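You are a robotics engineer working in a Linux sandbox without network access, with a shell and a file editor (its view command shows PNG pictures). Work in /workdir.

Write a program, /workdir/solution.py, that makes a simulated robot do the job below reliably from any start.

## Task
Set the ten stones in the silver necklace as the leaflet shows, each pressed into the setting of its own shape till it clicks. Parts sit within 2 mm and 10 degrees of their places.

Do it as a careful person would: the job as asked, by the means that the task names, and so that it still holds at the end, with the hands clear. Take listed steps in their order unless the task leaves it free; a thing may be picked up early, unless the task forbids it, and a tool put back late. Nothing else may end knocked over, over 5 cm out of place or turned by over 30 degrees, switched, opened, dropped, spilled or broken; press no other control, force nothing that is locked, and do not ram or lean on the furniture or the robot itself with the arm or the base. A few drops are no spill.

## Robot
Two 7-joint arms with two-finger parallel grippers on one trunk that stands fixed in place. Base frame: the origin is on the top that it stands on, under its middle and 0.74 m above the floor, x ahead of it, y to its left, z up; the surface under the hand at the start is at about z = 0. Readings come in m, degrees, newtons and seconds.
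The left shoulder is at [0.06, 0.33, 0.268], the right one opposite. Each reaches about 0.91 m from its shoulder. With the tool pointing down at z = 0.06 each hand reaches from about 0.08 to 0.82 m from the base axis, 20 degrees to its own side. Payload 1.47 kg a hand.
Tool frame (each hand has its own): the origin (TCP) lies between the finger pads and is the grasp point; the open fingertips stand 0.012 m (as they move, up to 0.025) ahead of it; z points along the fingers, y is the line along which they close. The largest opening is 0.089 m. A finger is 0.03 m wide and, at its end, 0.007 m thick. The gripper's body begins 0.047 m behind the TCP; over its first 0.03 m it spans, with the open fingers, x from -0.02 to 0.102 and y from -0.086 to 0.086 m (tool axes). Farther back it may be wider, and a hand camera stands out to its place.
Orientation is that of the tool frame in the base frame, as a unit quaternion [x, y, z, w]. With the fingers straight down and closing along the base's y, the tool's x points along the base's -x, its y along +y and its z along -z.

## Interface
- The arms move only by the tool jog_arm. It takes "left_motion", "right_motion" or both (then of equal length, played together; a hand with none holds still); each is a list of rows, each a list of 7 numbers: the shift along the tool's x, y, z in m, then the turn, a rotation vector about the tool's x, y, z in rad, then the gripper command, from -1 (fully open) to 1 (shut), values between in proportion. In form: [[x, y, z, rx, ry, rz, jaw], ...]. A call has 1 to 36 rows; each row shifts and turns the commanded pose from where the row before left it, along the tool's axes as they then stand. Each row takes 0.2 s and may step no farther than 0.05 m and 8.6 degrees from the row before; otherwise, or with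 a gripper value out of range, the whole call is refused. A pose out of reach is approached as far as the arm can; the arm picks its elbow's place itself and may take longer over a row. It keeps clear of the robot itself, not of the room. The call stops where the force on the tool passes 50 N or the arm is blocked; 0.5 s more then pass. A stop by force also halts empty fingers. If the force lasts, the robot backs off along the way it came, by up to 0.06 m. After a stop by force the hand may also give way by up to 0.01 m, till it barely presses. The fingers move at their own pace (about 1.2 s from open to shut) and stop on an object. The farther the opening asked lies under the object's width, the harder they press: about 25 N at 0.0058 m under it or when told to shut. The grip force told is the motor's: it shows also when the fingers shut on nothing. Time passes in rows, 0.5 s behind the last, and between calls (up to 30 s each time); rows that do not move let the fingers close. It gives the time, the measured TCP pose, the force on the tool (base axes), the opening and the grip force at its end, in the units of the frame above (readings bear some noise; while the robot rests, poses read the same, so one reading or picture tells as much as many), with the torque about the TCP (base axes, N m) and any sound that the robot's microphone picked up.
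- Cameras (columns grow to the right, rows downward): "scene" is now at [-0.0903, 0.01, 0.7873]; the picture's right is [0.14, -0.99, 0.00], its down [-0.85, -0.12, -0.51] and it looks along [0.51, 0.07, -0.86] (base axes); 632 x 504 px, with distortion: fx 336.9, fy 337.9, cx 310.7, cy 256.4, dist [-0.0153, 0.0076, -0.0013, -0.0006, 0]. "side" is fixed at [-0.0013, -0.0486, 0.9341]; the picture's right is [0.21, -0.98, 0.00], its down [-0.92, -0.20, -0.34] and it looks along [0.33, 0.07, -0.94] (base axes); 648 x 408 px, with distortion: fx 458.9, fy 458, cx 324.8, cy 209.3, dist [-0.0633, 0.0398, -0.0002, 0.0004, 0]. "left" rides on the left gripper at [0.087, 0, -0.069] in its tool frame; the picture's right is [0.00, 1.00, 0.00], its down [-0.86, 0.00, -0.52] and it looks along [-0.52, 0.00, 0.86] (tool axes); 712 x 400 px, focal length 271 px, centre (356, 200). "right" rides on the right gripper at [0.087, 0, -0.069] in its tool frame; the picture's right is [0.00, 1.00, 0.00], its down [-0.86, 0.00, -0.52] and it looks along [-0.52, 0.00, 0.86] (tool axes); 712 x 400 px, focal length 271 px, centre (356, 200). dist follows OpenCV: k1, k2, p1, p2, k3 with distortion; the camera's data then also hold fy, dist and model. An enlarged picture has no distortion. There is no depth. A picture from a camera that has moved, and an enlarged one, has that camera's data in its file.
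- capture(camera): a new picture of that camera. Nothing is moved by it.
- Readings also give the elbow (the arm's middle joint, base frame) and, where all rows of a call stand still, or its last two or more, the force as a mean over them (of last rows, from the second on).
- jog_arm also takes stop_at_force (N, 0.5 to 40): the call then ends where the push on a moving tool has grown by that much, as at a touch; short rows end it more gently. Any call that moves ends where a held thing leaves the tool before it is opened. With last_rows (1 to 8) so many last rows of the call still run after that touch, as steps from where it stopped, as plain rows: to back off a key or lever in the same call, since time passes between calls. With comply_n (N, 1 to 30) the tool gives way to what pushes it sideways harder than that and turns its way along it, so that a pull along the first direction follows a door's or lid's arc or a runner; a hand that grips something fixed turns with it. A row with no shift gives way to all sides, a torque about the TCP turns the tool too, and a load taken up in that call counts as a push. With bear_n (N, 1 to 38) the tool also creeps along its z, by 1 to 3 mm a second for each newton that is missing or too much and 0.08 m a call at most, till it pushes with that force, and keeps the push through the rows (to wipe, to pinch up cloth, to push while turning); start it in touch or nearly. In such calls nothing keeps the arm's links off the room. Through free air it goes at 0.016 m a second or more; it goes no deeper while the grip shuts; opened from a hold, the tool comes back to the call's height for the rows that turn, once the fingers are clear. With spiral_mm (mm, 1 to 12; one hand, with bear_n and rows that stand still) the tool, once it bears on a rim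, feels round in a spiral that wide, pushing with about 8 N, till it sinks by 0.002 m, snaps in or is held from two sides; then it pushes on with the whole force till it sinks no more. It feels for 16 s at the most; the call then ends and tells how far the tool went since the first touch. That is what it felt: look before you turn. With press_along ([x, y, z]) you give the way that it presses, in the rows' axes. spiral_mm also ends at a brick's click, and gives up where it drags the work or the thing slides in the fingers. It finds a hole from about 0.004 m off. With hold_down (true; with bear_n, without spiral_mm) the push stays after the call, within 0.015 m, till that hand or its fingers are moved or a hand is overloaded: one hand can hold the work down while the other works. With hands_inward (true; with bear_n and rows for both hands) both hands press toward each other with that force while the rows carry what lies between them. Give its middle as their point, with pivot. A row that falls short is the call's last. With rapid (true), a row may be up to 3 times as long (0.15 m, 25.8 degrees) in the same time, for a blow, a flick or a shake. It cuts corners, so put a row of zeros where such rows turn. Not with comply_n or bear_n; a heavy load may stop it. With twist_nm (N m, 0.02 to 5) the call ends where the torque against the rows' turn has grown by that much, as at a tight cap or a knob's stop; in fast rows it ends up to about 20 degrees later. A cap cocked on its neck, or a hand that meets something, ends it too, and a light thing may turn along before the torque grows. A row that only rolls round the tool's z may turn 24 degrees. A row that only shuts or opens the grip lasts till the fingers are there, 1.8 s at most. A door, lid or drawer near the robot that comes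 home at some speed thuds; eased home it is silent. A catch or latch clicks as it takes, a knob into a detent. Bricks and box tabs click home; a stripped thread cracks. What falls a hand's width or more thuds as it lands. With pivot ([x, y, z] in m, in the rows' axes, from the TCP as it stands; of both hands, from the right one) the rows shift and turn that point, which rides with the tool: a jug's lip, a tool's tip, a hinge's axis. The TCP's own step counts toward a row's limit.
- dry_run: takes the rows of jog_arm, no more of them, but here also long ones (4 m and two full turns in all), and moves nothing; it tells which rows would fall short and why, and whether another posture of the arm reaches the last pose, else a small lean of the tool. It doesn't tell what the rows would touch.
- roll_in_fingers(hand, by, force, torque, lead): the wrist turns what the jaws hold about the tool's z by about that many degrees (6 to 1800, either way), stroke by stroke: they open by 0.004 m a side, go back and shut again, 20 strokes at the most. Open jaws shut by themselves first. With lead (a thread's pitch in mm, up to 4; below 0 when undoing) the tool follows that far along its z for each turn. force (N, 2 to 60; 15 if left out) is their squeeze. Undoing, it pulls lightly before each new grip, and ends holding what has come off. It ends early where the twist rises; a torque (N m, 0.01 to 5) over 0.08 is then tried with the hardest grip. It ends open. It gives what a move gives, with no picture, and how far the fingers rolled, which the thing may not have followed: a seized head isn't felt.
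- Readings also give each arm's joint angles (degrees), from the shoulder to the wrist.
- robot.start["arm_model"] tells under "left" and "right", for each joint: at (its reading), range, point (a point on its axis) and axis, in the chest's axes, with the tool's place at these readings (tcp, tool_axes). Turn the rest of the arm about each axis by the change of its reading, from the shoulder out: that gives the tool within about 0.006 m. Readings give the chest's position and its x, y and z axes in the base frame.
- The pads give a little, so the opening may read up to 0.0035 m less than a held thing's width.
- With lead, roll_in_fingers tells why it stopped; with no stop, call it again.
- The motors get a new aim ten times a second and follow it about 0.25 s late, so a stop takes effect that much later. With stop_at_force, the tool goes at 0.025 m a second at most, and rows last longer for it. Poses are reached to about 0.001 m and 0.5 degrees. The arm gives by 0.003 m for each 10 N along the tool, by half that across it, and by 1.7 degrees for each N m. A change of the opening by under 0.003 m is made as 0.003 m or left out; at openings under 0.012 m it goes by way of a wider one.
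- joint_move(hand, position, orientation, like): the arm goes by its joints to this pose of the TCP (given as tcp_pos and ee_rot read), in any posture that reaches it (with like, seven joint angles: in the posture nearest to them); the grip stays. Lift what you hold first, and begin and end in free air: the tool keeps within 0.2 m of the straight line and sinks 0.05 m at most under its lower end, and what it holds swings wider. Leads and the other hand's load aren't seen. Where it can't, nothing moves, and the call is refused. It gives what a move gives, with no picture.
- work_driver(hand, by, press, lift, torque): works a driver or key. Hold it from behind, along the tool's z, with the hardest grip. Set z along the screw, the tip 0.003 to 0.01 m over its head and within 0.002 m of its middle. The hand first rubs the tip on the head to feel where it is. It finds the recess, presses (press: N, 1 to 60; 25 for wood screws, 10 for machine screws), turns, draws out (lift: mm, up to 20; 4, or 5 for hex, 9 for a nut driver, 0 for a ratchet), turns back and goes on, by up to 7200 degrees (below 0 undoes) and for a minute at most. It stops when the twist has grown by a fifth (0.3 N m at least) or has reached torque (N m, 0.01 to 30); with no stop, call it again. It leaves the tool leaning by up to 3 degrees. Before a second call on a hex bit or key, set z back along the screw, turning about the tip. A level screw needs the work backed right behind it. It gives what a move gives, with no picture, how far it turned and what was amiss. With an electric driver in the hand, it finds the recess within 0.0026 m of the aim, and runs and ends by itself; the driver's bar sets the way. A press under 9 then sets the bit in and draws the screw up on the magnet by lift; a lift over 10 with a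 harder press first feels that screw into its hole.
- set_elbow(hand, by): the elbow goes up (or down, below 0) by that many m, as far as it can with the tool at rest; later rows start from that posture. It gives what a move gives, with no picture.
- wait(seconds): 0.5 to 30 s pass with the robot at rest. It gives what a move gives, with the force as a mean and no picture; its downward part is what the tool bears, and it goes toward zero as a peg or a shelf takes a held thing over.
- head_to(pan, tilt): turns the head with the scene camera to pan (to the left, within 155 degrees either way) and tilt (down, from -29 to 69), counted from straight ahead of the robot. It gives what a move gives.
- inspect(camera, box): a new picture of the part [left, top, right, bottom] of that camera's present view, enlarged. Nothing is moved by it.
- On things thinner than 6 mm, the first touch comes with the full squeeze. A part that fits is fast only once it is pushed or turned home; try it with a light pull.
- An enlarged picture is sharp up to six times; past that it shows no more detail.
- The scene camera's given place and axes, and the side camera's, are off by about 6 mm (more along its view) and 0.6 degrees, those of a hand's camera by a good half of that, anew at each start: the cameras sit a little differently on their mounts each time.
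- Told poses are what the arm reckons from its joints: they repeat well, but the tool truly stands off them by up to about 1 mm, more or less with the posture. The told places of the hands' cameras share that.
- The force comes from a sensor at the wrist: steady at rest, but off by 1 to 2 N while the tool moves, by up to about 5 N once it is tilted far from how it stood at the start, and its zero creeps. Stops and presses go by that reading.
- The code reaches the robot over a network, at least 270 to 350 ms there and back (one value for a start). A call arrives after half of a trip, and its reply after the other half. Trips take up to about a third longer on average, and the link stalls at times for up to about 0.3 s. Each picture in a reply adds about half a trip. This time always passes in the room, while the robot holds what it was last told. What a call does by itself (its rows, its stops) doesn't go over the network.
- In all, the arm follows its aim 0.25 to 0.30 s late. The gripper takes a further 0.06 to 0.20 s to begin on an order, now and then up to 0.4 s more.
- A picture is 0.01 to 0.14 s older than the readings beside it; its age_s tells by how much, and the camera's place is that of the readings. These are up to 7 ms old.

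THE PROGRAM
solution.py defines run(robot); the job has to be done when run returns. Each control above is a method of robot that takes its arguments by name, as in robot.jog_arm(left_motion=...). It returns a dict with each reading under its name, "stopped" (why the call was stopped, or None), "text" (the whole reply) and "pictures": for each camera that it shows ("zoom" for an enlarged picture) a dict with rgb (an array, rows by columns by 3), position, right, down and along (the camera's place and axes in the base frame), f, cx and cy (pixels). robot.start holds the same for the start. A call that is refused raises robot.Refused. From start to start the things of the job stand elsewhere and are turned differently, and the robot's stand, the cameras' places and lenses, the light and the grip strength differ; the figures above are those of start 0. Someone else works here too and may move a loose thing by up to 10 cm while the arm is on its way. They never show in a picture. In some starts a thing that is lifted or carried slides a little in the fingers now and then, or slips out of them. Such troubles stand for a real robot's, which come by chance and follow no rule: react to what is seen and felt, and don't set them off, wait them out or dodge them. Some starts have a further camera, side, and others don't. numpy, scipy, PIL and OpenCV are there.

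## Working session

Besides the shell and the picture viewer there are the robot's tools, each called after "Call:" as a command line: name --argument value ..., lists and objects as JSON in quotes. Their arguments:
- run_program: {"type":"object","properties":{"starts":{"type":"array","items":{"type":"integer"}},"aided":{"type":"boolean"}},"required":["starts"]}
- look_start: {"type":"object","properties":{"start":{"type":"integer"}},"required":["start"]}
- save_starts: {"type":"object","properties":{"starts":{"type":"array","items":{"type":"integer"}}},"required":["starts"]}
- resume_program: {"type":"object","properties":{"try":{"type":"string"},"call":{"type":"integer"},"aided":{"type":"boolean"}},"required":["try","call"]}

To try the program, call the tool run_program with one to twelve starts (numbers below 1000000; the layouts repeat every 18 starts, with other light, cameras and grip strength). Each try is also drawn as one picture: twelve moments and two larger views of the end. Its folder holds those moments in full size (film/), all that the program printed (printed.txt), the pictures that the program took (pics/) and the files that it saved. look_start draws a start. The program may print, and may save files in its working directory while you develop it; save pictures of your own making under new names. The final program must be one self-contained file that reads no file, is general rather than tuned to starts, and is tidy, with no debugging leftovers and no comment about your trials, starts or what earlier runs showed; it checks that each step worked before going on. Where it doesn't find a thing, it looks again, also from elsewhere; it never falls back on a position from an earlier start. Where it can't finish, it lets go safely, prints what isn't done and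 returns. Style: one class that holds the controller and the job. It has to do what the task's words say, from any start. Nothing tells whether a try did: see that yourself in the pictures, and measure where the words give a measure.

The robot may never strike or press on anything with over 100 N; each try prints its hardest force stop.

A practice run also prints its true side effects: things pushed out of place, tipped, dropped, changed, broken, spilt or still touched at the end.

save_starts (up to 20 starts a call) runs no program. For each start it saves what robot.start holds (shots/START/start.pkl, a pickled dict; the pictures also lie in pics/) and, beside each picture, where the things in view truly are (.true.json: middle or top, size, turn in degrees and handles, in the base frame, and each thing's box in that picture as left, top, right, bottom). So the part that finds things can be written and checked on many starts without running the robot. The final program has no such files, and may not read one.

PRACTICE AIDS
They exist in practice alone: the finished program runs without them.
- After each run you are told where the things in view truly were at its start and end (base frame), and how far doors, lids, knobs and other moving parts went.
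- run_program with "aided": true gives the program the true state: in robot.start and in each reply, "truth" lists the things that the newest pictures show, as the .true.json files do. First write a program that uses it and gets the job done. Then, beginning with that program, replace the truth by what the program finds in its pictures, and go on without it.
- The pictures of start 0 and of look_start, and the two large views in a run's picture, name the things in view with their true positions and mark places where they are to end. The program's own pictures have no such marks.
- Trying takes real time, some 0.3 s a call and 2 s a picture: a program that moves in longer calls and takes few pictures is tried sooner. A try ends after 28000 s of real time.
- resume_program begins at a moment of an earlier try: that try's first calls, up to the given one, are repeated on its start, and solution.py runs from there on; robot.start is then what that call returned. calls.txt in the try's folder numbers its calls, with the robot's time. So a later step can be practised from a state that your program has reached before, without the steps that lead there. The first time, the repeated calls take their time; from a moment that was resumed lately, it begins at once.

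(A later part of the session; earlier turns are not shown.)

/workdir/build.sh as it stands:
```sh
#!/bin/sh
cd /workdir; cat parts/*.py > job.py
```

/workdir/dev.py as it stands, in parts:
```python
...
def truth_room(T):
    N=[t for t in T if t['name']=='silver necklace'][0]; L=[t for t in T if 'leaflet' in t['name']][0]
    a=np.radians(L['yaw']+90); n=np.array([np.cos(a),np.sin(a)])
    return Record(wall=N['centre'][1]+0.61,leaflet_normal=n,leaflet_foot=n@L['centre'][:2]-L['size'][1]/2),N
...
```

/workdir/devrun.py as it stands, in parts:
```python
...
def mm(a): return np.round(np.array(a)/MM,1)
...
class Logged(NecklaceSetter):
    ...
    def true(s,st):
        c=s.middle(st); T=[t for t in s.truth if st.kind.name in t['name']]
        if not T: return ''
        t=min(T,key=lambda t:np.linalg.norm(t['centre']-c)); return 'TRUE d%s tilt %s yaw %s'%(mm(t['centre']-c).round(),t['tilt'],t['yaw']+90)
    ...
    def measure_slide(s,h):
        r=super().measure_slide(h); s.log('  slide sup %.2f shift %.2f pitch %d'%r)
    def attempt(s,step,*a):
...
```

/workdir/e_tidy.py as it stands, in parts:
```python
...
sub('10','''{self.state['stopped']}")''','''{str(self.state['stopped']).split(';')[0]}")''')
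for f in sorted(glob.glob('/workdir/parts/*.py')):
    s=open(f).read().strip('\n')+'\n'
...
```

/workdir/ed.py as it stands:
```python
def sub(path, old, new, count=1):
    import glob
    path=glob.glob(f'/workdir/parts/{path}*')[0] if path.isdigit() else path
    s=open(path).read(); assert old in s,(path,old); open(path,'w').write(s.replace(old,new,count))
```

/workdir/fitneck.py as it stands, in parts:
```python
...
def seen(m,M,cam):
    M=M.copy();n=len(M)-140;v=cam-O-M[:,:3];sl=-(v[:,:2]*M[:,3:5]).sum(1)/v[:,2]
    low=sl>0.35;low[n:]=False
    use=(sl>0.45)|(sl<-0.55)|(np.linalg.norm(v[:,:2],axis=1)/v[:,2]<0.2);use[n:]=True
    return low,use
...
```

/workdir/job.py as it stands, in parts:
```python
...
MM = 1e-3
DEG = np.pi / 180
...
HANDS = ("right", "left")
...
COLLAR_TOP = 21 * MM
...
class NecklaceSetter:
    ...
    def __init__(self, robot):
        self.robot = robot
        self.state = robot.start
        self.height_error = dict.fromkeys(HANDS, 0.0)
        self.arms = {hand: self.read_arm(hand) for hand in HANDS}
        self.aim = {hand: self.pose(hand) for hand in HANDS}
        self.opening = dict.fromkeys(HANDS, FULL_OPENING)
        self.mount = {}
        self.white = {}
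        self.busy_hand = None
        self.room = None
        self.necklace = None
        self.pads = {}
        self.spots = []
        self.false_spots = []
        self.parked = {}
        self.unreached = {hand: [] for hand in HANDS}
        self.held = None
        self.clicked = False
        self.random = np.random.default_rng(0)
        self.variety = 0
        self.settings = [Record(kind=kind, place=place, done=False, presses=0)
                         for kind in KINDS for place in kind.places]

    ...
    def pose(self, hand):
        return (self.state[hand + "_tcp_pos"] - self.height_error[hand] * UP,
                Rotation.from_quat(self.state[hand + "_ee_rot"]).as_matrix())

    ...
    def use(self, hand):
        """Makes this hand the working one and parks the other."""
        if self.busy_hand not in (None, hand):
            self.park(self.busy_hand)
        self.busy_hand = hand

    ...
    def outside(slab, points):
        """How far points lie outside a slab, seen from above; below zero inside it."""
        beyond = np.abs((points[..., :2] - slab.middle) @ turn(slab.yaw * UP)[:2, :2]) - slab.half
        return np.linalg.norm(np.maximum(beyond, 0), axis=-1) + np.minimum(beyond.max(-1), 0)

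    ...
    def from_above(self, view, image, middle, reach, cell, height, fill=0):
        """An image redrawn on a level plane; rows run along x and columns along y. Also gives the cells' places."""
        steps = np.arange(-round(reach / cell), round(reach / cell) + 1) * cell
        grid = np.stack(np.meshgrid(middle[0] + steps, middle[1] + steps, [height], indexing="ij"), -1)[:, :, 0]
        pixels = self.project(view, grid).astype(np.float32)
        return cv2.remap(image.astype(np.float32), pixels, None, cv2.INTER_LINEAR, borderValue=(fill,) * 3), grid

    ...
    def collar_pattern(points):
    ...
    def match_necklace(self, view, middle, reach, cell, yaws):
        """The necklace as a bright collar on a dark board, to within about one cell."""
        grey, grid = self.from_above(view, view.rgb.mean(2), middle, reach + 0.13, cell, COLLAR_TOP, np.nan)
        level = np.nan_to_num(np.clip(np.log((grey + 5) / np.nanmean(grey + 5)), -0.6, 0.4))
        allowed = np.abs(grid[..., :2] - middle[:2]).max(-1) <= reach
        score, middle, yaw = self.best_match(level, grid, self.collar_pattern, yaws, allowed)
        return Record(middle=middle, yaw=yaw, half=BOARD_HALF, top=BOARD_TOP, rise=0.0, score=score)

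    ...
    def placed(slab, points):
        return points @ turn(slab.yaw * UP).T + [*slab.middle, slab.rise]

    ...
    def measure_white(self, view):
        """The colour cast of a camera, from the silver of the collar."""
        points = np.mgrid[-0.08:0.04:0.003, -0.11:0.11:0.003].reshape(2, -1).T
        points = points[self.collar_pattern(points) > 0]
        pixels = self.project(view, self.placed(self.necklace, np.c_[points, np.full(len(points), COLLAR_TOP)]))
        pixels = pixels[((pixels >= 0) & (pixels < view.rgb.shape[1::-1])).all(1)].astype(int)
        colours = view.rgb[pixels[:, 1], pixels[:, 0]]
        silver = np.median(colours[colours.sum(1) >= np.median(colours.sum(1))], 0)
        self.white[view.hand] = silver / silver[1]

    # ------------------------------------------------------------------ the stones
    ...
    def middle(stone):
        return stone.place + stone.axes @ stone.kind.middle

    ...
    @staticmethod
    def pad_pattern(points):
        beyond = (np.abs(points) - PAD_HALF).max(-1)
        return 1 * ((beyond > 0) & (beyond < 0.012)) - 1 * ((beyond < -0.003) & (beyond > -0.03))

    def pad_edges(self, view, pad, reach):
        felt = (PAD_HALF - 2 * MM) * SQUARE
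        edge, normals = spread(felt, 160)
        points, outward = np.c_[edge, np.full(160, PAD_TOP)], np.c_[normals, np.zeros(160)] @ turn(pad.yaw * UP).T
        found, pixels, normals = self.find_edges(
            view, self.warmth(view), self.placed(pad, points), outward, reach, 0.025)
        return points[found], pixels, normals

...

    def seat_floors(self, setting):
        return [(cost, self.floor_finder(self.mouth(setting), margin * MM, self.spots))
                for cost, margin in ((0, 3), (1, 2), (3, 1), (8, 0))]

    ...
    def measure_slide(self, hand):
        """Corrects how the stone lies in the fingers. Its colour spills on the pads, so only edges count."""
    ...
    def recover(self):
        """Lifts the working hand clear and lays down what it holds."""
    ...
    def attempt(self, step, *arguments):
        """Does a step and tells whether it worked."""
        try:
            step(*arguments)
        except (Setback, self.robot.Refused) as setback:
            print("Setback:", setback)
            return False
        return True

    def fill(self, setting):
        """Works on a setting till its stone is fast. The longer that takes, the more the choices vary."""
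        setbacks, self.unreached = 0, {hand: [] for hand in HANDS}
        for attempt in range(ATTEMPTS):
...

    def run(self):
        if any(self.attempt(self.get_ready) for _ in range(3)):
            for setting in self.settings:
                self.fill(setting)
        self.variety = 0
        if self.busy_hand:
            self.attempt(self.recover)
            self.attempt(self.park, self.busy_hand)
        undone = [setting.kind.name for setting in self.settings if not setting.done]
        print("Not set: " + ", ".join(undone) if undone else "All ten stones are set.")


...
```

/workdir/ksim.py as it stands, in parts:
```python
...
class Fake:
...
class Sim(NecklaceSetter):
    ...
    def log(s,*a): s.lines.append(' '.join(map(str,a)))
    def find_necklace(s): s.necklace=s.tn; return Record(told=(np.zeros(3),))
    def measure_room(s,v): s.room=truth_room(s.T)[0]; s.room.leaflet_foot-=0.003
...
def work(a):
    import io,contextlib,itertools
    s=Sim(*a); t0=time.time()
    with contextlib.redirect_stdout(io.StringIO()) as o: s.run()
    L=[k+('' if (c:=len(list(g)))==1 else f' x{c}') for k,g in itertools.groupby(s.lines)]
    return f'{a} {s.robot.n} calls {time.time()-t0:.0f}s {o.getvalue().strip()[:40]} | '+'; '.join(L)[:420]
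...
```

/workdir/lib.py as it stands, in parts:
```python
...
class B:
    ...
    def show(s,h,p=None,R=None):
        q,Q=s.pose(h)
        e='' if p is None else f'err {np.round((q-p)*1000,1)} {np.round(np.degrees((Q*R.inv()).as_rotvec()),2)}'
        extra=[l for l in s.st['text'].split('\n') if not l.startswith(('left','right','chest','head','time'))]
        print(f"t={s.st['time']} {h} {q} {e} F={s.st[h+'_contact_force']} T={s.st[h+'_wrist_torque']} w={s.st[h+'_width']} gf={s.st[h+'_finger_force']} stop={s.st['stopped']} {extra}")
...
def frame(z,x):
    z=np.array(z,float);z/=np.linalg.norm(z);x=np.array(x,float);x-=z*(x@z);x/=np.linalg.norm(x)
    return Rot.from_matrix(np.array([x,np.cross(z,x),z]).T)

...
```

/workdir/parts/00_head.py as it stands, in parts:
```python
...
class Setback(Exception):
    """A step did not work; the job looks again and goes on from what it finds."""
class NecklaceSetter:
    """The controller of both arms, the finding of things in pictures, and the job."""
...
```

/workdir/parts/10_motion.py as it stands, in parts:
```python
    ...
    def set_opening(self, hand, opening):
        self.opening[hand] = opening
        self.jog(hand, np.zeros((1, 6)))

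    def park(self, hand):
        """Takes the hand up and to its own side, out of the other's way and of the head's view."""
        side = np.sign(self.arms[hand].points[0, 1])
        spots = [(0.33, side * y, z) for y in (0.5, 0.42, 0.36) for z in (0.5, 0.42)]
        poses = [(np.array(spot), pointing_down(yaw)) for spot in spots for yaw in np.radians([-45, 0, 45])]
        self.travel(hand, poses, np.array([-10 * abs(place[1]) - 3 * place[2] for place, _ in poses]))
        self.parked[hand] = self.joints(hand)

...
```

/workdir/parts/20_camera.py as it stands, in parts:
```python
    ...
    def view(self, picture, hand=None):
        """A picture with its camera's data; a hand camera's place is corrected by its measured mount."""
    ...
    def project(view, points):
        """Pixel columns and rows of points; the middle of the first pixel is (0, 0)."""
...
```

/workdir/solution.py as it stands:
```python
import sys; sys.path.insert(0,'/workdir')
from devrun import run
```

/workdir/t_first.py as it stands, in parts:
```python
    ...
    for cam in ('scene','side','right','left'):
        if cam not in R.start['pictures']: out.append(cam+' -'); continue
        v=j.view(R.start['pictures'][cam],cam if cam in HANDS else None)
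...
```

View /workdir/shots/1003/pics/000_scene.png

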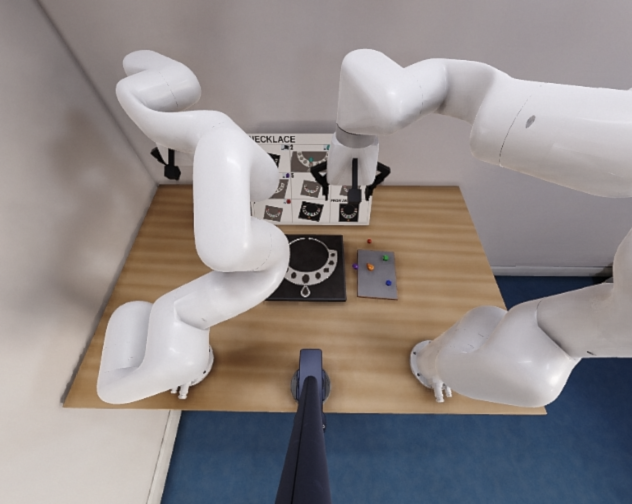

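```bash
cd /workdir && cat ksim.py
```

```text
from dev import *
import sys,copy
F=pickle.load(open('fits.pkl','rb'))
class Fake:
    class Refused(Exception): pass
    def __init__(s,n):
        s.start=pickle.load(open(f'shots/{n}/start.pkl','rb')); s.st=dict(s.start); s.n=0; s.low=1
    def put(s,hand,p,R,q):
        s.st=dict(s.st); s.st[hand+'_tcp_pos']=list(p); s.st[hand+'_ee_rot']=Rotation.from_matrix(R).as_quat(); s.st[hand+'_joint angles']=np.degrees(q); s.st['stopped']=None; s.st['text']=''; s.n+=1; return s.st
    def joint_move(s,hand,position,orientation,like): return s.put(hand,position,Rotation.from_quat(orientation).as_matrix(),np.radians(like))
    def jog_arm(s,**k):
        hand='left' if 'left_motion' in k else 'right'; j=s.j; p,R=j.pose(hand); q=j.joints(hand)
        for r in k[hand+'_motion']:
            p=p+R@r[:3]; R=R@turn(np.array(r[3:6]))
        q,ok=j.inverse(hand,p,R,q)
        if not ok[0]: j.log('jog short',p)
        s.put(hand,p,R,q[0]); w=j.opening[hand]
        s.st[hand+'_width']=w if w>0 else j.grip
        if 'bear_n' in k: s.st['text']='heard: snap'
        return s.st
class Sim(NecklaceSetter):
    def __init__(s,n,seed=0):
        r=Fake(n); super().__init__(r); r.j=s; s.n=n; s.lines=[]; s.grip=0; s.rng=np.random.default_rng(seed)
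        s.T=json.load(open(f'shots/{n}/pics/000_scene.true.json'))['things']; s.S=[]; true_slabs(s,s.T); s.tp=s.pads; s.tn=s.necklace; s.pads={}
        for t in stones(s.T):
            k=[k for k in KINDS if k.name in t['name']][0]; c=np.array(t['centre'])
            f=[f for f in F if f[0][0]%18==n and f[1]==k.name and np.linalg.norm(np.array(f[2]['centre'])-c)<0.003]
            if f: st=Record(kind=k,place=f[0][4].copy(),axes=f[0][5])
            else:
                A=turn(np.radians(t['yaw']+90)*UP)
                if t['tilt']>3:
                    p=min(s.tp.values(),key=lambda p:s.outside(p,c)); g=unit(np.array([s.outside(p,c+e*1e-4)-s.outside(p,c) for e in np.eye(3)]))
                    A=turn(np.cross(UP,g)*t['tilt']*DEG)@A
                st=Record(kind=k,place=c-A@k.middle,axes=A)
            if seed and t['tilt']<3: st=s.shifted(st,np.r_[0,0,0,0,0,s.rng.uniform(0,6.3)])
            s.S.append(st)
    def log(s,*a): s.lines.append(' '.join(map(str,a)))
    def find_necklace(s): s.necklace=s.tn; return Record(told=(np.zeros(3),))
    def measure_room(s,v): s.room=truth_room(s.T)[0]; s.room.leaflet_foot-=0.003
    def measure_height(s,h): pass
    def spot_stones(s,v): return []
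    def measure_white(s,v): pass
    def solve_mount(s,V): return np.zeros(6),s.tn
    def match_pad(s,v,m): return min(s.tp.values(),key=lambda p:np.linalg.norm(p.middle-m[:2]))
    def look(s,h,m,size): p,R=s.pose(h); return Record(place=p+R@CAMERA_PLACE,hand=h)
    def note_stones(s,v): s.spots=[Record(kind=t.kind,at=s.middle(t)) for t in s.S]
    def close_up(s,h,k,near,reach): s.cur=min(s.S,key=lambda t:np.linalg.norm(s.middle(t)-near)); return s.look(h,0,0)
    def best_pose(s,k,V): return Record(kind=k,place=s.cur.place.copy(),axes=s.cur.axes,support=.9),10
    def refit(s,h,st,*a): return Record(kind=st.kind,place=st.place.copy(),axes=st.axes,support=.9)
    def fit_necklace(s,v,r): return s.tn,None
    def measure_slide(s,h): pass
    def pick(s,st,g):
        s.grip=g.width; super().pick(st,g); s.S=[t for t in s.S if t is not s.cur]
        if g.release is not None: s.log(f'relay {st.kind.name[:4]} t{s.tilt(st.axes)/DEG:.0f} {g.hand[0]} c{g.cost:.0f} p{g.pitch/DEG:.0f}>{g.release/DEG:.0f} play{g.play/MM:.1f}')
    def steer(s,h,place,tool=None,force=3):
        if s.held is None and s.opening[h]==0: s.glide(h,place+3*MM*UP); return True
        return super().steer(h,place,tool,force)
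    def let_go(s,h,gap):
        st=super().let_go(h,gap); s.grip=0
        if gap>5*MM:
            t=s.tilt(st.axes); want=0 if t<45*DEG else 90*DEG if t<108*DEG else np.pi
            if t>1e-3: st=s.shifted(st,np.r_[0,0,0,unit(np.cross(UP,st.axes[:,2]))*(want-t)])
            drop=s.solid(st)[:,2].min()-BOARD_TOP; st.place=st.place-drop*UP; s.S.append(st)
            if drop>9*MM: s.log('DROP %.0f'%(drop/MM))
        return st
    def attempt(s,step,*a):
        try: step(*a)
        except Setback as e:
            import traceback; s.log('SETBACK',a and a[0].kind.name[:4] if step.__name__=='work_on' else '',str(e)[4:30],'/'.join(f.name for f in traceback.extract_tb(e.__traceback__)[2:-1])); return False
        return True
def work(a):
    import io,contextlib,itertools
    s=Sim(*a); t0=time.time()
    with contextlib.redirect_stdout(io.StringIO()) as o: s.run()
    L=[k+('' if (c:=len(list(g)))==1 else f' x{c}') for k,g in itertools.groupby(s.lines)]
    return f'{a} {s.robot.n} calls {time.time()-t0:.0f}s {o.getvalue().strip()[:40]} | '+'; '.join(L)[:420]
if __name__=='__main__':
    import multiprocessing as mp, job
    job.ATTEMPTS=6
    seed=int(sys.argv[1])
    for o in mp.Pool(2).imap(work,[(n,seed) for n in [int(a) for a in sys.argv[2:]] or range(18)]): print(o)
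```

Call:
save_starts --starts '[1020,1021,1022,1023,1024,1025,1026,1027,1028,1029,1030,1031,1032,1033,1034,1035,1036,1037,1038,1039]'

```text
shots/1020: start.pkl, pics/000_scene.true.json, pics/000_right.true.json, pics/000_left.true.json, pics/000_side.true.json
shots/1021: start.pkl, pics/000_scene.true.json, pics/000_right.true.json, pics/000_left.true.json, pics/000_side.true.json
shots/1022: start.pkl, pics/000_scene.true.json, pics/000_right.true.json, pics/000_left.true.json, pics/000_side.true.json
shots/1023: start.pkl, pics/000_scene.true.json, pics/000_right.true.json, pics/000_left.true.json, pics/000_side.true.json
shots/1024: start.pkl, pics/000_scene.true.json, pics/000_right.true.json, pics/000_left.true.json, pics/000_side.true.json
shots/1025: start.pkl, pics/000_scene.true.json, pics/000_right.true.json, pics/000_left.true.json, pics/000_side.true.json
shots/1026: start.pkl, pics/000_scene.true.json, pics/000_right.true.json, pics/000_left.true.json, pics/000_side.true.json
shots/1027: start.pkl, pics/000_scene.true.json, pics/000_right.true.json, pics/000_left.true.json, pics/000_side.true.json
shots/1028: start.pkl, pics/000_scene.true.json, pics/000_right.true.json, pics/000_left.true.json, pics/000_side.true.json
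shots/1029: start.pkl, pics/000_scene.true.json, pics/000_right.true.json, pics/000_left.true.json, pics/000_side.true.json
shots/1030: start.pkl, pics/000_scene.true.json, pics/000_right.true.json, pics/000_left.true.json, pics/000_side.true.json
shots/1031: start.pkl, pics/000_scene.true.json, pics/000_right.true.json, pics/000_left.true.json, pics/000_side.true.json
shots/1032: start.pkl, pics/000_scene.true.json, pics/000_right.true.json, pics/000_left.true.json, pics/000_side.true.json
shots/1033: start.pkl, pics/000_scene.true.json, pics/000_right.true.json, pics/000_left.true.json, pics/000_side.true.json
shots/1034: start.pkl, pics/000_scene.true.json, pics/000_right.true.json, pics/000_left.true.json, pics/000_side.true.json
shots/1035: start.pkl, pics/000_scene.true.json, pics/000_right.true.json, pics/000_left.true.json, pics/000_side.true.json
shots/1036: start.pkl, pics/000_scene.true.json, pics/000_right.true.json, pics/000_left.true.json, pics/000_side.true.json
shots/1037: start.pkl, pics/000_scene.true.json, pics/000_right.true.json, pics/000_left.true.json, pics/000_side.true.json
shots/1038: start.pkl, pics/000_scene.true.json, pics/000_right.true.json, pics/000_left.true.json, pics/000_side.true.json
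shots/1039: start.pkl, pics/000_scene.true.json, pics/000_right.true.json, pics/000_left.true.json, pics/000_side.true.json
```

Call:
save_starts --starts '[1040,1041,1042,1043,1044,1045,1046,1047,1048,1049,1050,1051,1052,1053,1054,1055,1056,1057,1058,1059]'

```text
shots/1040: start.pkl, pics/000_scene.true.json, pics/000_right.true.json, pics/000_left.true.json, pics/000_side.true.json
shots/1041: start.pkl, pics/000_scene.true.json, pics/000_right.true.json, pics/000_left.true.json, pics/000_side.true.json
shots/1042: start.pkl, pics/000_scene.true.json, pics/000_right.true.json, pics/000_left.true.json, pics/000_side.true.json
shots/1043: start.pkl, pics/000_scene.true.json, pics/000_right.true.json, pics/000_left.true.json, pics/000_side.true.json
shots/1044: start.pkl, pics/000_scene.true.json, pics/000_right.true.json, pics/000_left.true.json, pics/000_side.true.json
shots/1045: start.pkl, pics/000_scene.true.json, pics/000_right.true.json, pics/000_left.true.json, pics/000_side.true.json
shots/1046: start.pkl, pics/000_scene.true.json, pics/000_right.true.json, pics/000_left.true.json, pics/000_side.true.json
shots/1047: start.pkl, pics/000_scene.true.json, pics/000_right.true.json, pics/000_left.true.json, pics/000_side.true.json
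shots/1048: start.pkl, pics/000_scene.true.json, pics/000_right.true.json, pics/000_left.true.json, pics/000_side.true.json
shots/1049: start.pkl, pics/000_scene.true.json, pics/000_right.true.json, pics/000_left.true.json, pics/000_side.true.json
shots/1050: start.pkl, pics/000_scene.true.json, pics/000_right.true.json, pics/000_left.true.json, pics/000_side.true.json
shots/1051: start.pkl, pics/000_scene.true.json, pics/000_right.true.json, pics/000_left.true.json, pics/000_side.true.json
shots/1052: start.pkl, pics/000_scene.true.json, pics/000_right.true.json, pics/000_left.true.json, pics/000_side.true.json
shots/1053: start.pkl, pics/000_scene.true.json, pics/000_right.true.json, pics/000_left.true.json, pics/000_side.true.json
shots/1054: start.pkl, pics/000_scene.true.json, pics/000_right.true.json, pics/000_left.true.json, pics/000_side.true.json
shots/1055: start.pkl, pics/000_scene.true.json, pics/000_right.true.json, pics/000_left.true.json, pics/000_side.true.json
shots/1056: start.pkl, pics/000_scene.true.json, pics/000_right.true.json, pics/000_left.true.json, pics/000_side.true.json
shots/1057: start.pkl, pics/000_scene.true.json, pics/000_right.true.json, pics/000_left.true.json, pics/000_side.true.json
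shots/1058: start.pkl, pics/000_scene.true.json, pics/000_right.true.json, pics/000_left.true.json, pics/000_side.true.json
shots/1059: start.pkl, pics/000_scene.true.json, pics/000_right.true.json, pics/000_left.true.json, pics/000_side.true.json
```

Call:
save_starts --starts '[1060,1061,1062,1063,1064,1065,1066,1067,1068,1069,1070,1071,1072,1073,1074,1075,1076,1077,1078,1079]'

```text
shots/1060: start.pkl, pics/000_scene.true.json, pics/000_right.true.json, pics/000_left.true.json, pics/000_side.true.json
shots/1061: start.pkl, pics/000_scene.true.json, pics/000_right.true.json, pics/000_left.true.json, pics/000_side.true.json
shots/1062: start.pkl, pics/000_scene.true.json, pics/000_right.true.json, pics/000_left.true.json, pics/000_side.true.json
shots/1063: start.pkl, pics/000_scene.true.json, pics/000_right.true.json, pics/000_left.true.json, pics/000_side.true.json
shots/1064: start.pkl, pics/000_scene.true.json, pics/000_right.true.json, pics/000_left.true.json, pics/000_side.true.json
shots/1065: start.pkl, pics/000_scene.true.json, pics/000_right.true.json, pics/000_left.true.json, pics/000_side.true.json
shots/1066: start.pkl, pics/000_scene.true.json, pics/000_right.true.json, pics/000_left.true.json, pics/000_side.true.json
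shots/1067: start.pkl, pics/000_scene.true.json, pics/000_right.true.json, pics/000_left.true.json, pics/000_side.true.json
shots/1068: start.pkl, pics/000_scene.true.json, pics/000_right.true.json, pics/000_left.true.json, pics/000_side.true.json
shots/1069: start.pkl, pics/000_scene.true.json, pics/000_right.true.json, pics/000_left.true.json, pics/000_side.true.json
shots/1070: start.pkl, pics/000_scene.true.json, pics/000_right.true.json, pics/000_left.true.json, pics/000_side.true.json
shots/1071: start.pkl, pics/000_scene.true.json, pics/000_right.true.json, pics/000_left.true.json, pics/000_side.true.json
shots/1072: start.pkl, pics/000_scene.true.json, pics/000_right.true.json, pics/000_left.true.json, pics/000_side.true.json
shots/1073: start.pkl, pics/000_scene.true.json, pics/000_right.true.json, pics/000_left.true.json, pics/000_side.true.json
shots/1074: start.pkl, pics/000_scene.true.json, pics/000_right.true.json, pics/000_left.true.json, pics/000_side.true.json
shots/1075: start.pkl, pics/000_scene.true.json, pics/000_right.true.json, pics/000_left.true.json, pics/000_side.true.json
shots/1076: start.pkl, pics/000_scene.true.json, pics/000_right.true.json, pics/000_left.true.json, pics/000_side.true.json
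shots/1077: start.pkl, pics/000_scene.true.json, pics/000_right.true.json, pics/000_left.true.json, pics/000_side.true.json
shots/1078: start.pkl, pics/000_scene.true.json, pics/000_right.true.json, pics/000_left.true.json, pics/000_side.true.json
shots/1079: start.pkl, pics/000_scene.true.json, pics/000_right.true.json, pics/000_left.true.json, pics/000_side.true.json
```

Call:
save_starts --starts '[1080,1081,1082,1083,1084,1085,1086,1087,1088,1089,1090,1091,1092,1093,1094,1095,1096,1097,1098,1099]'

```text
shots/1080: start.pkl, pics/000_scene.true.json, pics/000_right.true.json, pics/000_left.true.json, pics/000_side.true.json
shots/1081: start.pkl, pics/000_scene.true.json, pics/000_right.true.json, pics/000_left.true.json, pics/000_side.true.json
shots/1082: start.pkl, pics/000_scene.true.json, pics/000_right.true.json, pics/000_left.true.json, pics/000_side.true.json
shots/1083: start.pkl, pics/000_scene.true.json, pics/000_right.true.json, pics/000_left.true.json, pics/000_side.true.json
shots/1084: start.pkl, pics/000_scene.true.json, pics/000_right.true.json, pics/000_left.true.json, pics/000_side.true.json
shots/1085: start.pkl, pics/000_scene.true.json, pics/000_right.true.json, pics/000_left.true.json, pics/000_side.true.json
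shots/1086: start.pkl, pics/000_scene.true.json, pics/000_right.true.json, pics/000_left.true.json, pics/000_side.true.json
shots/1087: start.pkl, pics/000_scene.true.json, pics/000_right.true.json, pics/000_left.true.json, pics/000_side.true.json
shots/1088: start.pkl, pics/000_scene.true.json, pics/000_right.true.json, pics/000_left.true.json, pics/000_side.true.json
shots/1089: start.pkl, pics/000_scene.true.json, pics/000_right.true.json, pics/000_left.true.json, pics/000_side.true.json
shots/1090: start.pkl, pics/000_scene.true.json, pics/000_right.true.json, pics/000_left.true.json, pics/000_side.true.json
shots/1091: start.pkl, pics/000_scene.true.json, pics/000_right.true.json, pics/000_left.true.json, pics/000_side.true.json
shots/1092: start.pkl, pics/000_scene.true.json, pics/000_right.true.json, pics/000_left.true.json, pics/000_side.true.json
shots/1093: start.pkl, pics/000_scene.true.json, pics/000_right.true.json, pics/000_left.true.json, pics/000_side.true.json
shots/1094: start.pkl, pics/000_scene.true.json, pics/000_right.true.json, pics/000_left.true.json, pics/000_side.true.json
shots/1095: start.pkl, pics/000_scene.true.json, pics/000_right.true.json, pics/000_left.true.json, pics/000_side.true.json
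shots/1096: start.pkl, pics/000_scene.true.json, pics/000_right.true.json, pics/000_left.true.json, pics/000_side.true.json
shots/1097: start.pkl, pics/000_scene.true.json, pics/000_right.true.json, pics/000_left.true.json, pics/000_side.true.json
shots/1098: start.pkl, pics/000_scene.true.json, pics/000_right.true.json, pics/000_left.true.json, pics/000_side.true.json
shots/1099: start.pkl, pics/000_scene.true.json, pics/000_right.true.json, pics/000_left.true.json, pics/000_side.true.json
```

```bash
cd /workdir && export OMP_NUM_THREADS=1 OPENBLAS_NUM_THREADS=1 && cat > t_park.py <<'E'
from ksim import *
import multiprocessing as mp
def one(n):
    r=Fake(n); j=NecklaceSetter(r); r.j=j; j.grip=0; log=[]; j.log=lambda *a: log.append(str(a))
    T=json.load(open(f'shots/{n}/pics/000_scene.true.json'))['things']+json.load(open(f'shots/{n}/pics/000_side.true.json'))['things']
    Rm,N=truth_room(T)
    r.capture=lambda camera: r.start
    v=j.view(r.start['pictures']['scene'])
    k=j.match_necklace(v,np.array([0.35,0]),0.3,4*MM,np.arange(0,360,5)*DEG); d=np.linalg.norm(k.middle-N['centre'][:2])/MM
    try:
        if hasattr(j,'clear_view'): j.clear_view()
        else:
            j.measure_room(j.find_necklace())
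            for h in HANDS: j.park(h)
    except Exception as e: log.append(repr(e))
    R=j.room or Rm; p=np.array([0.5,N['centre'][1]])
    return n,k.score,d,(R.wall-Rm.wall)/MM,((R.leaflet_foot-p@R.leaflet_normal)-(Rm.leaflet_foot-p@Rm.leaflet_normal))/MM,np.degrees(R.leaflet_normal[1]-Rm.leaflet_normal[1]),r.n,log
if __name__=='__main__':
    O=mp.Pool(2).map(one,[int(d[6:]) for d in glob.glob('shots/*')])
    for o in sorted(O):
        if o[1]<0.72 or abs(o[3])>30 or abs(o[4])>30 or abs(o[5])>3 or o[7]: print('%d score %.2f d %.0f wall %.0f foot %.0f %.0f moves %d %s'%o)
    print(len(O)); print(np.percentile([o[1:7] for o in O],[0,5,50,95,100],axis=0).round(2))
E
time python t_park.py
```

```text
1003 score 0.48 d 4 wall 2 foot -71 -1 moves 6 []
1029 score 0.82 d 20 wall -30 foot -1 0 moves 4 []
1078 score 0.87 d 7 wall 32 foot 0 1 moves 4 []
118
[[  0.48   2.   -30.   -71.47  -2.     3.  ]
 [  0.79   2.   -14.   -11.83  -2.     4.  ]
 [  0.85   8.25   2.     2.01   0.     4.  ]
 [  0.9   18.07  20.15  17.82   1.     5.  ]
 [  0.91  27.78  32.    24.72   1.     6.  ]]
real	0m57.430s
user	1m47.486s
sys	0m1.656s
```

```bash
cd /workdir && export OMP_NUM_THREADS=1 OPENBLAS_NUM_THREADS=1 && cat > e_first.py <<'E'
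from ed import sub
sub('00','''ATTEMPTS = 20
''','''WORK_MIDDLE = np.array([0.32, 0])
LEAST_MATCH = 0.45
ATTEMPTS = 20
''')
sub('45','''        warmth, grid = self.from_above(view, self.warmth(view), self.necklace.middle, 0.8, 4 * MM, 0)
        grey, _ = self.from_above(view, view.rgb.mean(2), self.necklace.middle, 0.8, 4 * MM, 0)
        round_board = np.abs(self.outside(self.necklace, grid) - 0.1) < 0.08
        wood = warmth > 0.55 * np.percentile(warmth[round_board], 70)
        _, labels = cv2.connectedComponents(cv2.morphologyEx(wood.astype(np.uint8), cv2.MORPH_OPEN, np.ones((3, 3))))
        table = labels == np.bincount(labels[round_board & (labels > 0)]).argmax()
''','''        middle = self.necklace.middle if self.necklace else WORK_MIDDLE
        warmth, grid = self.from_above(view, self.warmth(view), middle, 0.8, 4 * MM, 0)
        grey, _ = self.from_above(view, view.rgb.mean(2), middle, 0.8, 4 * MM, 0)
        round_board = np.abs(np.abs(grid[..., :2] - middle).max(-1) - 0.22) < 0.08
        wood = warmth > 0.55 * np.percentile(warmth[round_board], 70)
        _, labels = cv2.connectedComponents(cv2.morphologyEx(wood.astype(np.uint8), cv2.MORPH_OPEN, np.ones((3, 3))))
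        table = (labels > 0) & (np.bincount(labels.ravel())[labels] > 500)
''')
sub('45','''(grid[..., 0] > self.necklace.middle[0] + 0.11)''','''(grid[..., 0] > middle[0] + 0.11)''')
sub('45','''np.abs(grid[0, :, 1] - self.necklace.middle[1]) < 0.4''','''np.abs(grid[0, :, 1] - middle[1]) < 0.4''')
sub('55','''    def find_necklace(self):
        """The necklace's rough place from the head's camera; the head turns if it is not seen. Gives the view."""
        for aim in (None, (0, 62), (20, 62), (-20, 62), (0, 45)):
            if aim:
                self.state = self.robot.head_to(pan=aim[0], tilt=aim[1])
            view = self.view(self.robot.capture(camera="scene")["pictures"]["scene"])
            necklace = self.match_necklace(view, np.array([0.35, 0]), 0.3, 4 * MM, np.arange(0, 360, 5) * DEG)
            if necklace.score > 0.25:
                self.necklace = necklace
                self.measure_white(view)
                return view
        raise Setback("the necklace is not found")
''','''    def overview(self):
        """The head's whole view. The necklace's rough place is taken from it, or is None if it does not show."""
        view = self.view(self.robot.capture(camera="scene")["pictures"]["scene"])
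        necklace = self.match_necklace(view, WORK_MIDDLE, 0.33, 4 * MM, np.arange(0, 360, 5) * DEG)
        self.necklace = necklace if necklace.score > LEAST_MATCH else None
        if self.necklace:
            self.measure_white(view)
        return view

    def clear_view(self):
        """Parks both arms, minding the room as the head sees it past them."""
        self.measure_room(self.overview())
        for hand in HANDS:
            self.set_opening(hand, 0.03)
            self.park(hand)
        self.busy_hand = None

    def find_necklace(self):
        """Turns the head till it sees the necklace, and gives that view."""
        for aim in (None, (0, 62), (20, 62), (-20, 62), (0, 45)):
            if aim:
                self.state = self.robot.head_to(pan=aim[0], tilt=aim[1])
            view = self.overview()
            if self.necklace:
                return view
        raise Setback("the necklace is not found")
''')
sub('60','''        self.measure_room(self.find_necklace())
        for hand in HANDS:
            self.set_opening(hand, 0.03)
            self.park(hand)
        self.busy_hand = None
        overview, rough = self.find_necklace(), self.necklace.middle
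''','''        self.recover()
        self.clear_view()
        overview, rough = self.find_necklace(), self.necklace.middle
        self.measure_room(overview)
''')
E
python e_first.py && ./build.sh && python t_park.py; sed -e 's/^def one(n):/import job; job.LEAST_MATCH=2\ndef one(n):/' t_park.py > t_park2.py; python t_park2.py
```

```text
1003 score 0.48 d 4 wall 2 foot -70 -1 moves 8 []
1029 score 0.82 d 20 wall -30 foot -1 0 moves 6 []
118
[[  0.48   2.   -30.   -69.51  -2.     5.  ]
 [  0.79   2.   -14.   -11.99  -2.     6.  ]
 [  0.85   8.25   1.     0.98   0.     6.  ]
 [  0.9   18.07  18.3   17.94   1.     7.  ]
 [  0.91  27.78  28.    24.66   1.     8.  ]]
13 score 0.83 d 15 wall -2 foot -102 -1 moves 6 []
1001 score 0.82 d 12 wall 47 foot 19 -1 moves 6 []
1003 score 0.48 d 4 wall 2 foot -109 -1 moves 8 []
1017 score 0.85 d 10 wall 56 foot -8 -1 moves 6 []
1067 score 0.86 d 6 wall 42 foot -5 -1 moves 6 []
1078 score 0.87 d 7 wall 90 foot 19 -3 moves 6 []
1084 score 0.84 d 7 wall 124 foot 1 -1 moves 6 []
1085 score 0.85 d 4 wall 61 foot 5 0 moves 6 []
1092 score 0.88 d 3 wall 40 foot 9 -2 moves 6 []
1096 score 0.76 d 6 wall -2 foot 19 -4 moves 6 []
118
[[   0.48    2.    -26.   -109.26   -4.      5.  ]
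 [   0.79    2.    -14.    -11.71   -3.      6.  ]
 [   0.85    8.25    2.      4.7    -1.      6.  ]
 [   0.9    18.07   40.3    19.44    1.      7.  ]
 [   0.91   27.78  124.     24.99    2.      8.  ]]
```

```bash
cd /workdir && export OMP_NUM_THREADS=1 OPENBLAS_NUM_THREADS=1 && cat > e_white.py <<'E'
from ed import sub
sub('30','''        """The colour cast of a camera, from the silver of the collar."""
        points = np.mgrid[-0.08:0.04:0.003, -0.11:0.11:0.003].reshape(2, -1).T
        points = points[self.collar_pattern(points) > 0]
        pixels = self.project(view, self.placed(self.necklace, np.c_[points, np.full(len(points), COLLAR_TOP)]))
        pixels = pixels[((pixels >= 0) & (pixels < view.rgb.shape[1::-1])).all(1)].astype(int)
        colours = view.rgb[pixels[:, 1], pixels[:, 0]]
        silver = np.median(colours[colours.sum(1) >= np.median(colours.sum(1))], 0)
        self.white[view.hand] = silver / silver[1]
''','''        """The colour cast of a camera, from the silver of the collar, or else from all that is bright."""
        colours = view.rgb.reshape(-1, 3)
        if self.necklace:
            points = np.mgrid[-0.08:0.04:0.003, -0.11:0.11:0.003].reshape(2, -1).T
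            points = points[self.collar_pattern(points) > 0]
            pixels = self.project(view, self.placed(self.necklace, np.c_[points, np.full(len(points), COLLAR_TOP)]))
            pixels = pixels[((pixels >= 0) & (pixels < view.rgb.shape[1::-1])).all(1)].astype(int)
            colours = view.rgb[pixels[:, 1], pixels[:, 0]]
        white = np.median(colours[colours.sum(1) >= np.median(colours.sum(1))], 0)
        self.white[view.hand] = white / white[1]
''')
sub('55','''        if self.necklace:
            self.measure_white(view)
''','''        self.measure_white(view)
''')
E
python e_white.py && ./build.sh && python t_park2.py
```

```text
13 score 0.83 d 15 wall -2 foot -102 -1 moves 6 []
1003 score 0.48 d 4 wall 2 foot -109 -1 moves 8 []
1006 score 0.86 d 13 wall 14 foot 20 -4 moves 6 []
1024 score 0.90 d 10 wall 2 foot 19 -4 moves 6 []
1029 score 0.82 d 20 wall -30 foot -1 0 moves 6 []
1042 score 0.88 d 2 wall -6 foot 20 -4 moves 6 []
118
[[   0.48    2.    -30.   -109.26   -4.      5.  ]
 [   0.79    2.    -18.    -12.86   -3.      6.  ]
 [   0.85    8.25    0.      3.24   -1.      6.  ]
 [   0.9    18.07   18.     19.25    1.      7.  ]
 [   0.91   27.78   28.     22.42    2.      8.  ]]
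```

```bash
cd /workdir && export OMP_NUM_THREADS=1 OPENBLAS_NUM_THREADS=1 && cat > e_doc.py <<'E'
from ed import sub
import glob,re
docs={
'read_arm':'The joints of an arm and its tool, in the base frame, at the readings that its model names.',
'pose':"The tool's place and axes.",
'follow':'Moves through the postures to the goal pose. Tells whether the robot took all of the moves.',
'jog':'Plays rows with the present opening, and listens for a click. Tells why it was stopped, if it was.',
'rise':'Takes the hand straight up till it is clear of the work.',
'collar_pattern':'+1 on the silver of the collar and -1 on the board beside it.',
'placed':"Points of a slab's own frame in the base frame.",
'chroma':'The logarithms of red and of blue over green, without the colour cast.',
'pad_pattern':'+1 on the wood round a pad and -1 on the pad.',
'pad_edges':"The felt's edges: model points, pixels and normals.",
'match_pad':'The pad near a place.',
'mouth':"The middle of a setting's rim.",
'others':'The loose stones beside this one.',
'seat_floors':'How low the TCP may go round a setting with less and less margin, and what each margin costs.',
'note_stones':'Adds the stones that a view shows to those that are known.',
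}
for f in glob.glob('/workdir/parts/*.py'):
    s=open(f).read()
    for k,d in docs.items():
        s=re.sub(r'(?m)^(    def %s\(.*\):\n)'%k,lambda m:m[1]+'        """%s"""\n'%d,s)
    open(f,'w').write(s)
sub('60','''            print("Setback:", setback)
            return False
        return True
''','''            print("Setback:", setback)
        except (ValueError, IndexError, ArithmeticError, cv2.error) as failed_fit:
            print("Setback: a picture could not be made out:", failed_fit)
        else:
            return True
        return False
''')
sub('60','''    def run(self):
        if any(self.attempt(self.get_ready) for _ in range(3)):
            for setting in self.settings:
                self.fill(setting)
        self.variety = 0
        if self.busy_hand:
            self.attempt(self.recover)
            self.attempt(self.park, self.busy_hand)
''','''    def insist(self, step):
        """Tries a step a few times, with more and more varied choices, and tells whether it worked."""
        for self.variety in (0, 1, 3, 5):
            if self.attempt(step):
                return True
        return False

    def withdraw(self):
        """Leaves the working hand empty and parked."""
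        self.recover()
        self.use(None)

    def run(self):
        if self.insist(self.get_ready):
            for setting in self.settings:
                self.fill(setting)
        self.insist(self.withdraw)
''')
sub('60','''        for self.variety in (0, 1, 3, 5):
''','''        for variety in (0, 1, 3, 5):
            self.variety = variety
''')
sub('10','''"""Makes this hand the working one and parks the other."""''','''"""Makes this hand the working one, or none, and parks the one that worked before."""''')
sub('/workdir/devrun.py','''        r=super().measure_slide(h); s.log('  slide sup %.2f shift %.2f pitch %d'%r)''','''        a=s.held.place.copy(); super().measure_slide(h); s.log('  slide',mm(s.held.place-a))''')
E
python e_doc.py && ./build.sh && awk 'length>120{print FILENAME": "FNR": "length}' job.py; python - <<'E'
import re
s=open('/workdir/ksim.py').read()
s=s.replace("    def find_necklace(s): s.necklace=s.tn; return Record(told=(np.zeros(3),))","    def overview(s): s.necklace=s.tn; return Record(told=(np.zeros(3),))")
open('/workdir/ksim.py','w').write(s)
E
python ksim.py 0 0 8; tail -75 job.py
```

```text
(0, 0) 324 calls 23s All ten stones are set. | relay ambe t0 l c6 p0>0 play0.8; relay carn t90 l c10 p0>60 play0.0
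(8, 0) 420 calls 39s All ten stones are set. | relay amet t31 r c5 p0>-20 play0.2; relay amet t0 l c5 p-20>-20 play0.1; relay lapi t179 r c37 p-20>60 play2.0; DROP 14; relay lapi t90 l c12 p50>-20 play2.0; relay carn t90 r c10 p0>60 play0.0
        hand = self.handiest([stands(spot.at, *TOP_VIEW), stands(spot.at, *SIDE_VIEW)],
                             *(stands(place, [(0, 0)], place[2] + 0.022) for place in (spot.at, mouth)))
        self.use(hand)
        stone = self.examine(hand, spot)
        if self.seated(stone, setting) and setting.presses % 3 < 2:
            return self.press(hand, setting)
        setting.presses = 0
        grasp = self.plan_grasp(stone, setting)
        self.pick(stone, grasp)
        if not self.lift(grasp.hand):
            if self.seated(stone, setting):
                self.finish(setting)
        elif grasp.release is not None:
            self.put_down(grasp.hand, grasp.release)
        elif self.seated(self.refit(grasp.hand, self.insert(grasp.hand, setting), 2 * MM, 4 * DEG), setting):
            self.press(grasp.hand, setting)

    def recover(self):
        """Lifts the working hand clear and lays down what it holds."""
        hand = self.busy_hand
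        if hand:
            self.aim[hand] = self.pose(hand)
            self.rise(hand)
        if self.held and self.state[hand + "_width"] > EMPTY_GRIP:
            self.put_down(hand, 0)
        self.held = None

    def attempt(self, step, *arguments):
        """Does a step and tells whether it worked."""
        try:
            step(*arguments)
        except (Setback, self.robot.Refused) as setback:
            print("Setback:", setback)
        except (ValueError, IndexError, ArithmeticError, cv2.error) as failed_fit:
            print("Setback: a picture could not be made out:", failed_fit)
        else:
            return True
        return False

    def fill(self, setting):
        """Works on a setting till its stone is fast. The longer that takes, the more the choices vary."""
        setbacks, self.unreached = 0, {hand: [] for hand in HANDS}
        for attempt in range(ATTEMPTS):
            self.variety = np.clip(attempt - 3, 0, 5)
            if not self.attempt(self.work_on, setting):
                setbacks += 1
                if setbacks % 4 == 0:
                    self.attempt(self.look_round)
            if setting.done:
                return

    def insist(self, step):
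        """Tries a step a few times, with more and more varied choices, and tells whether it worked."""
        for variety in (0, 1, 3, 5):
            self.variety = variety
            if self.attempt(step):
                return True
        return False

    def withdraw(self):
        """Leaves the working hand empty and parked."""
        self.recover()
        self.use(None)

    def run(self):
        if self.insist(self.get_ready):
            for setting in self.settings:
                self.fill(setting)
        self.insist(self.withdraw)
        undone = [setting.kind.name for setting in self.settings if not setting.done]
        print("Not set: " + ", ".join(undone) if undone else "All ten stones are set.")


def run(robot):
    NecklaceSetter(robot).run()
```

```bash
cd /workdir && cp job.py solution.py && cp job.py job_v3.py && wc -l solution.py
```

```text
1559 solution.py
```

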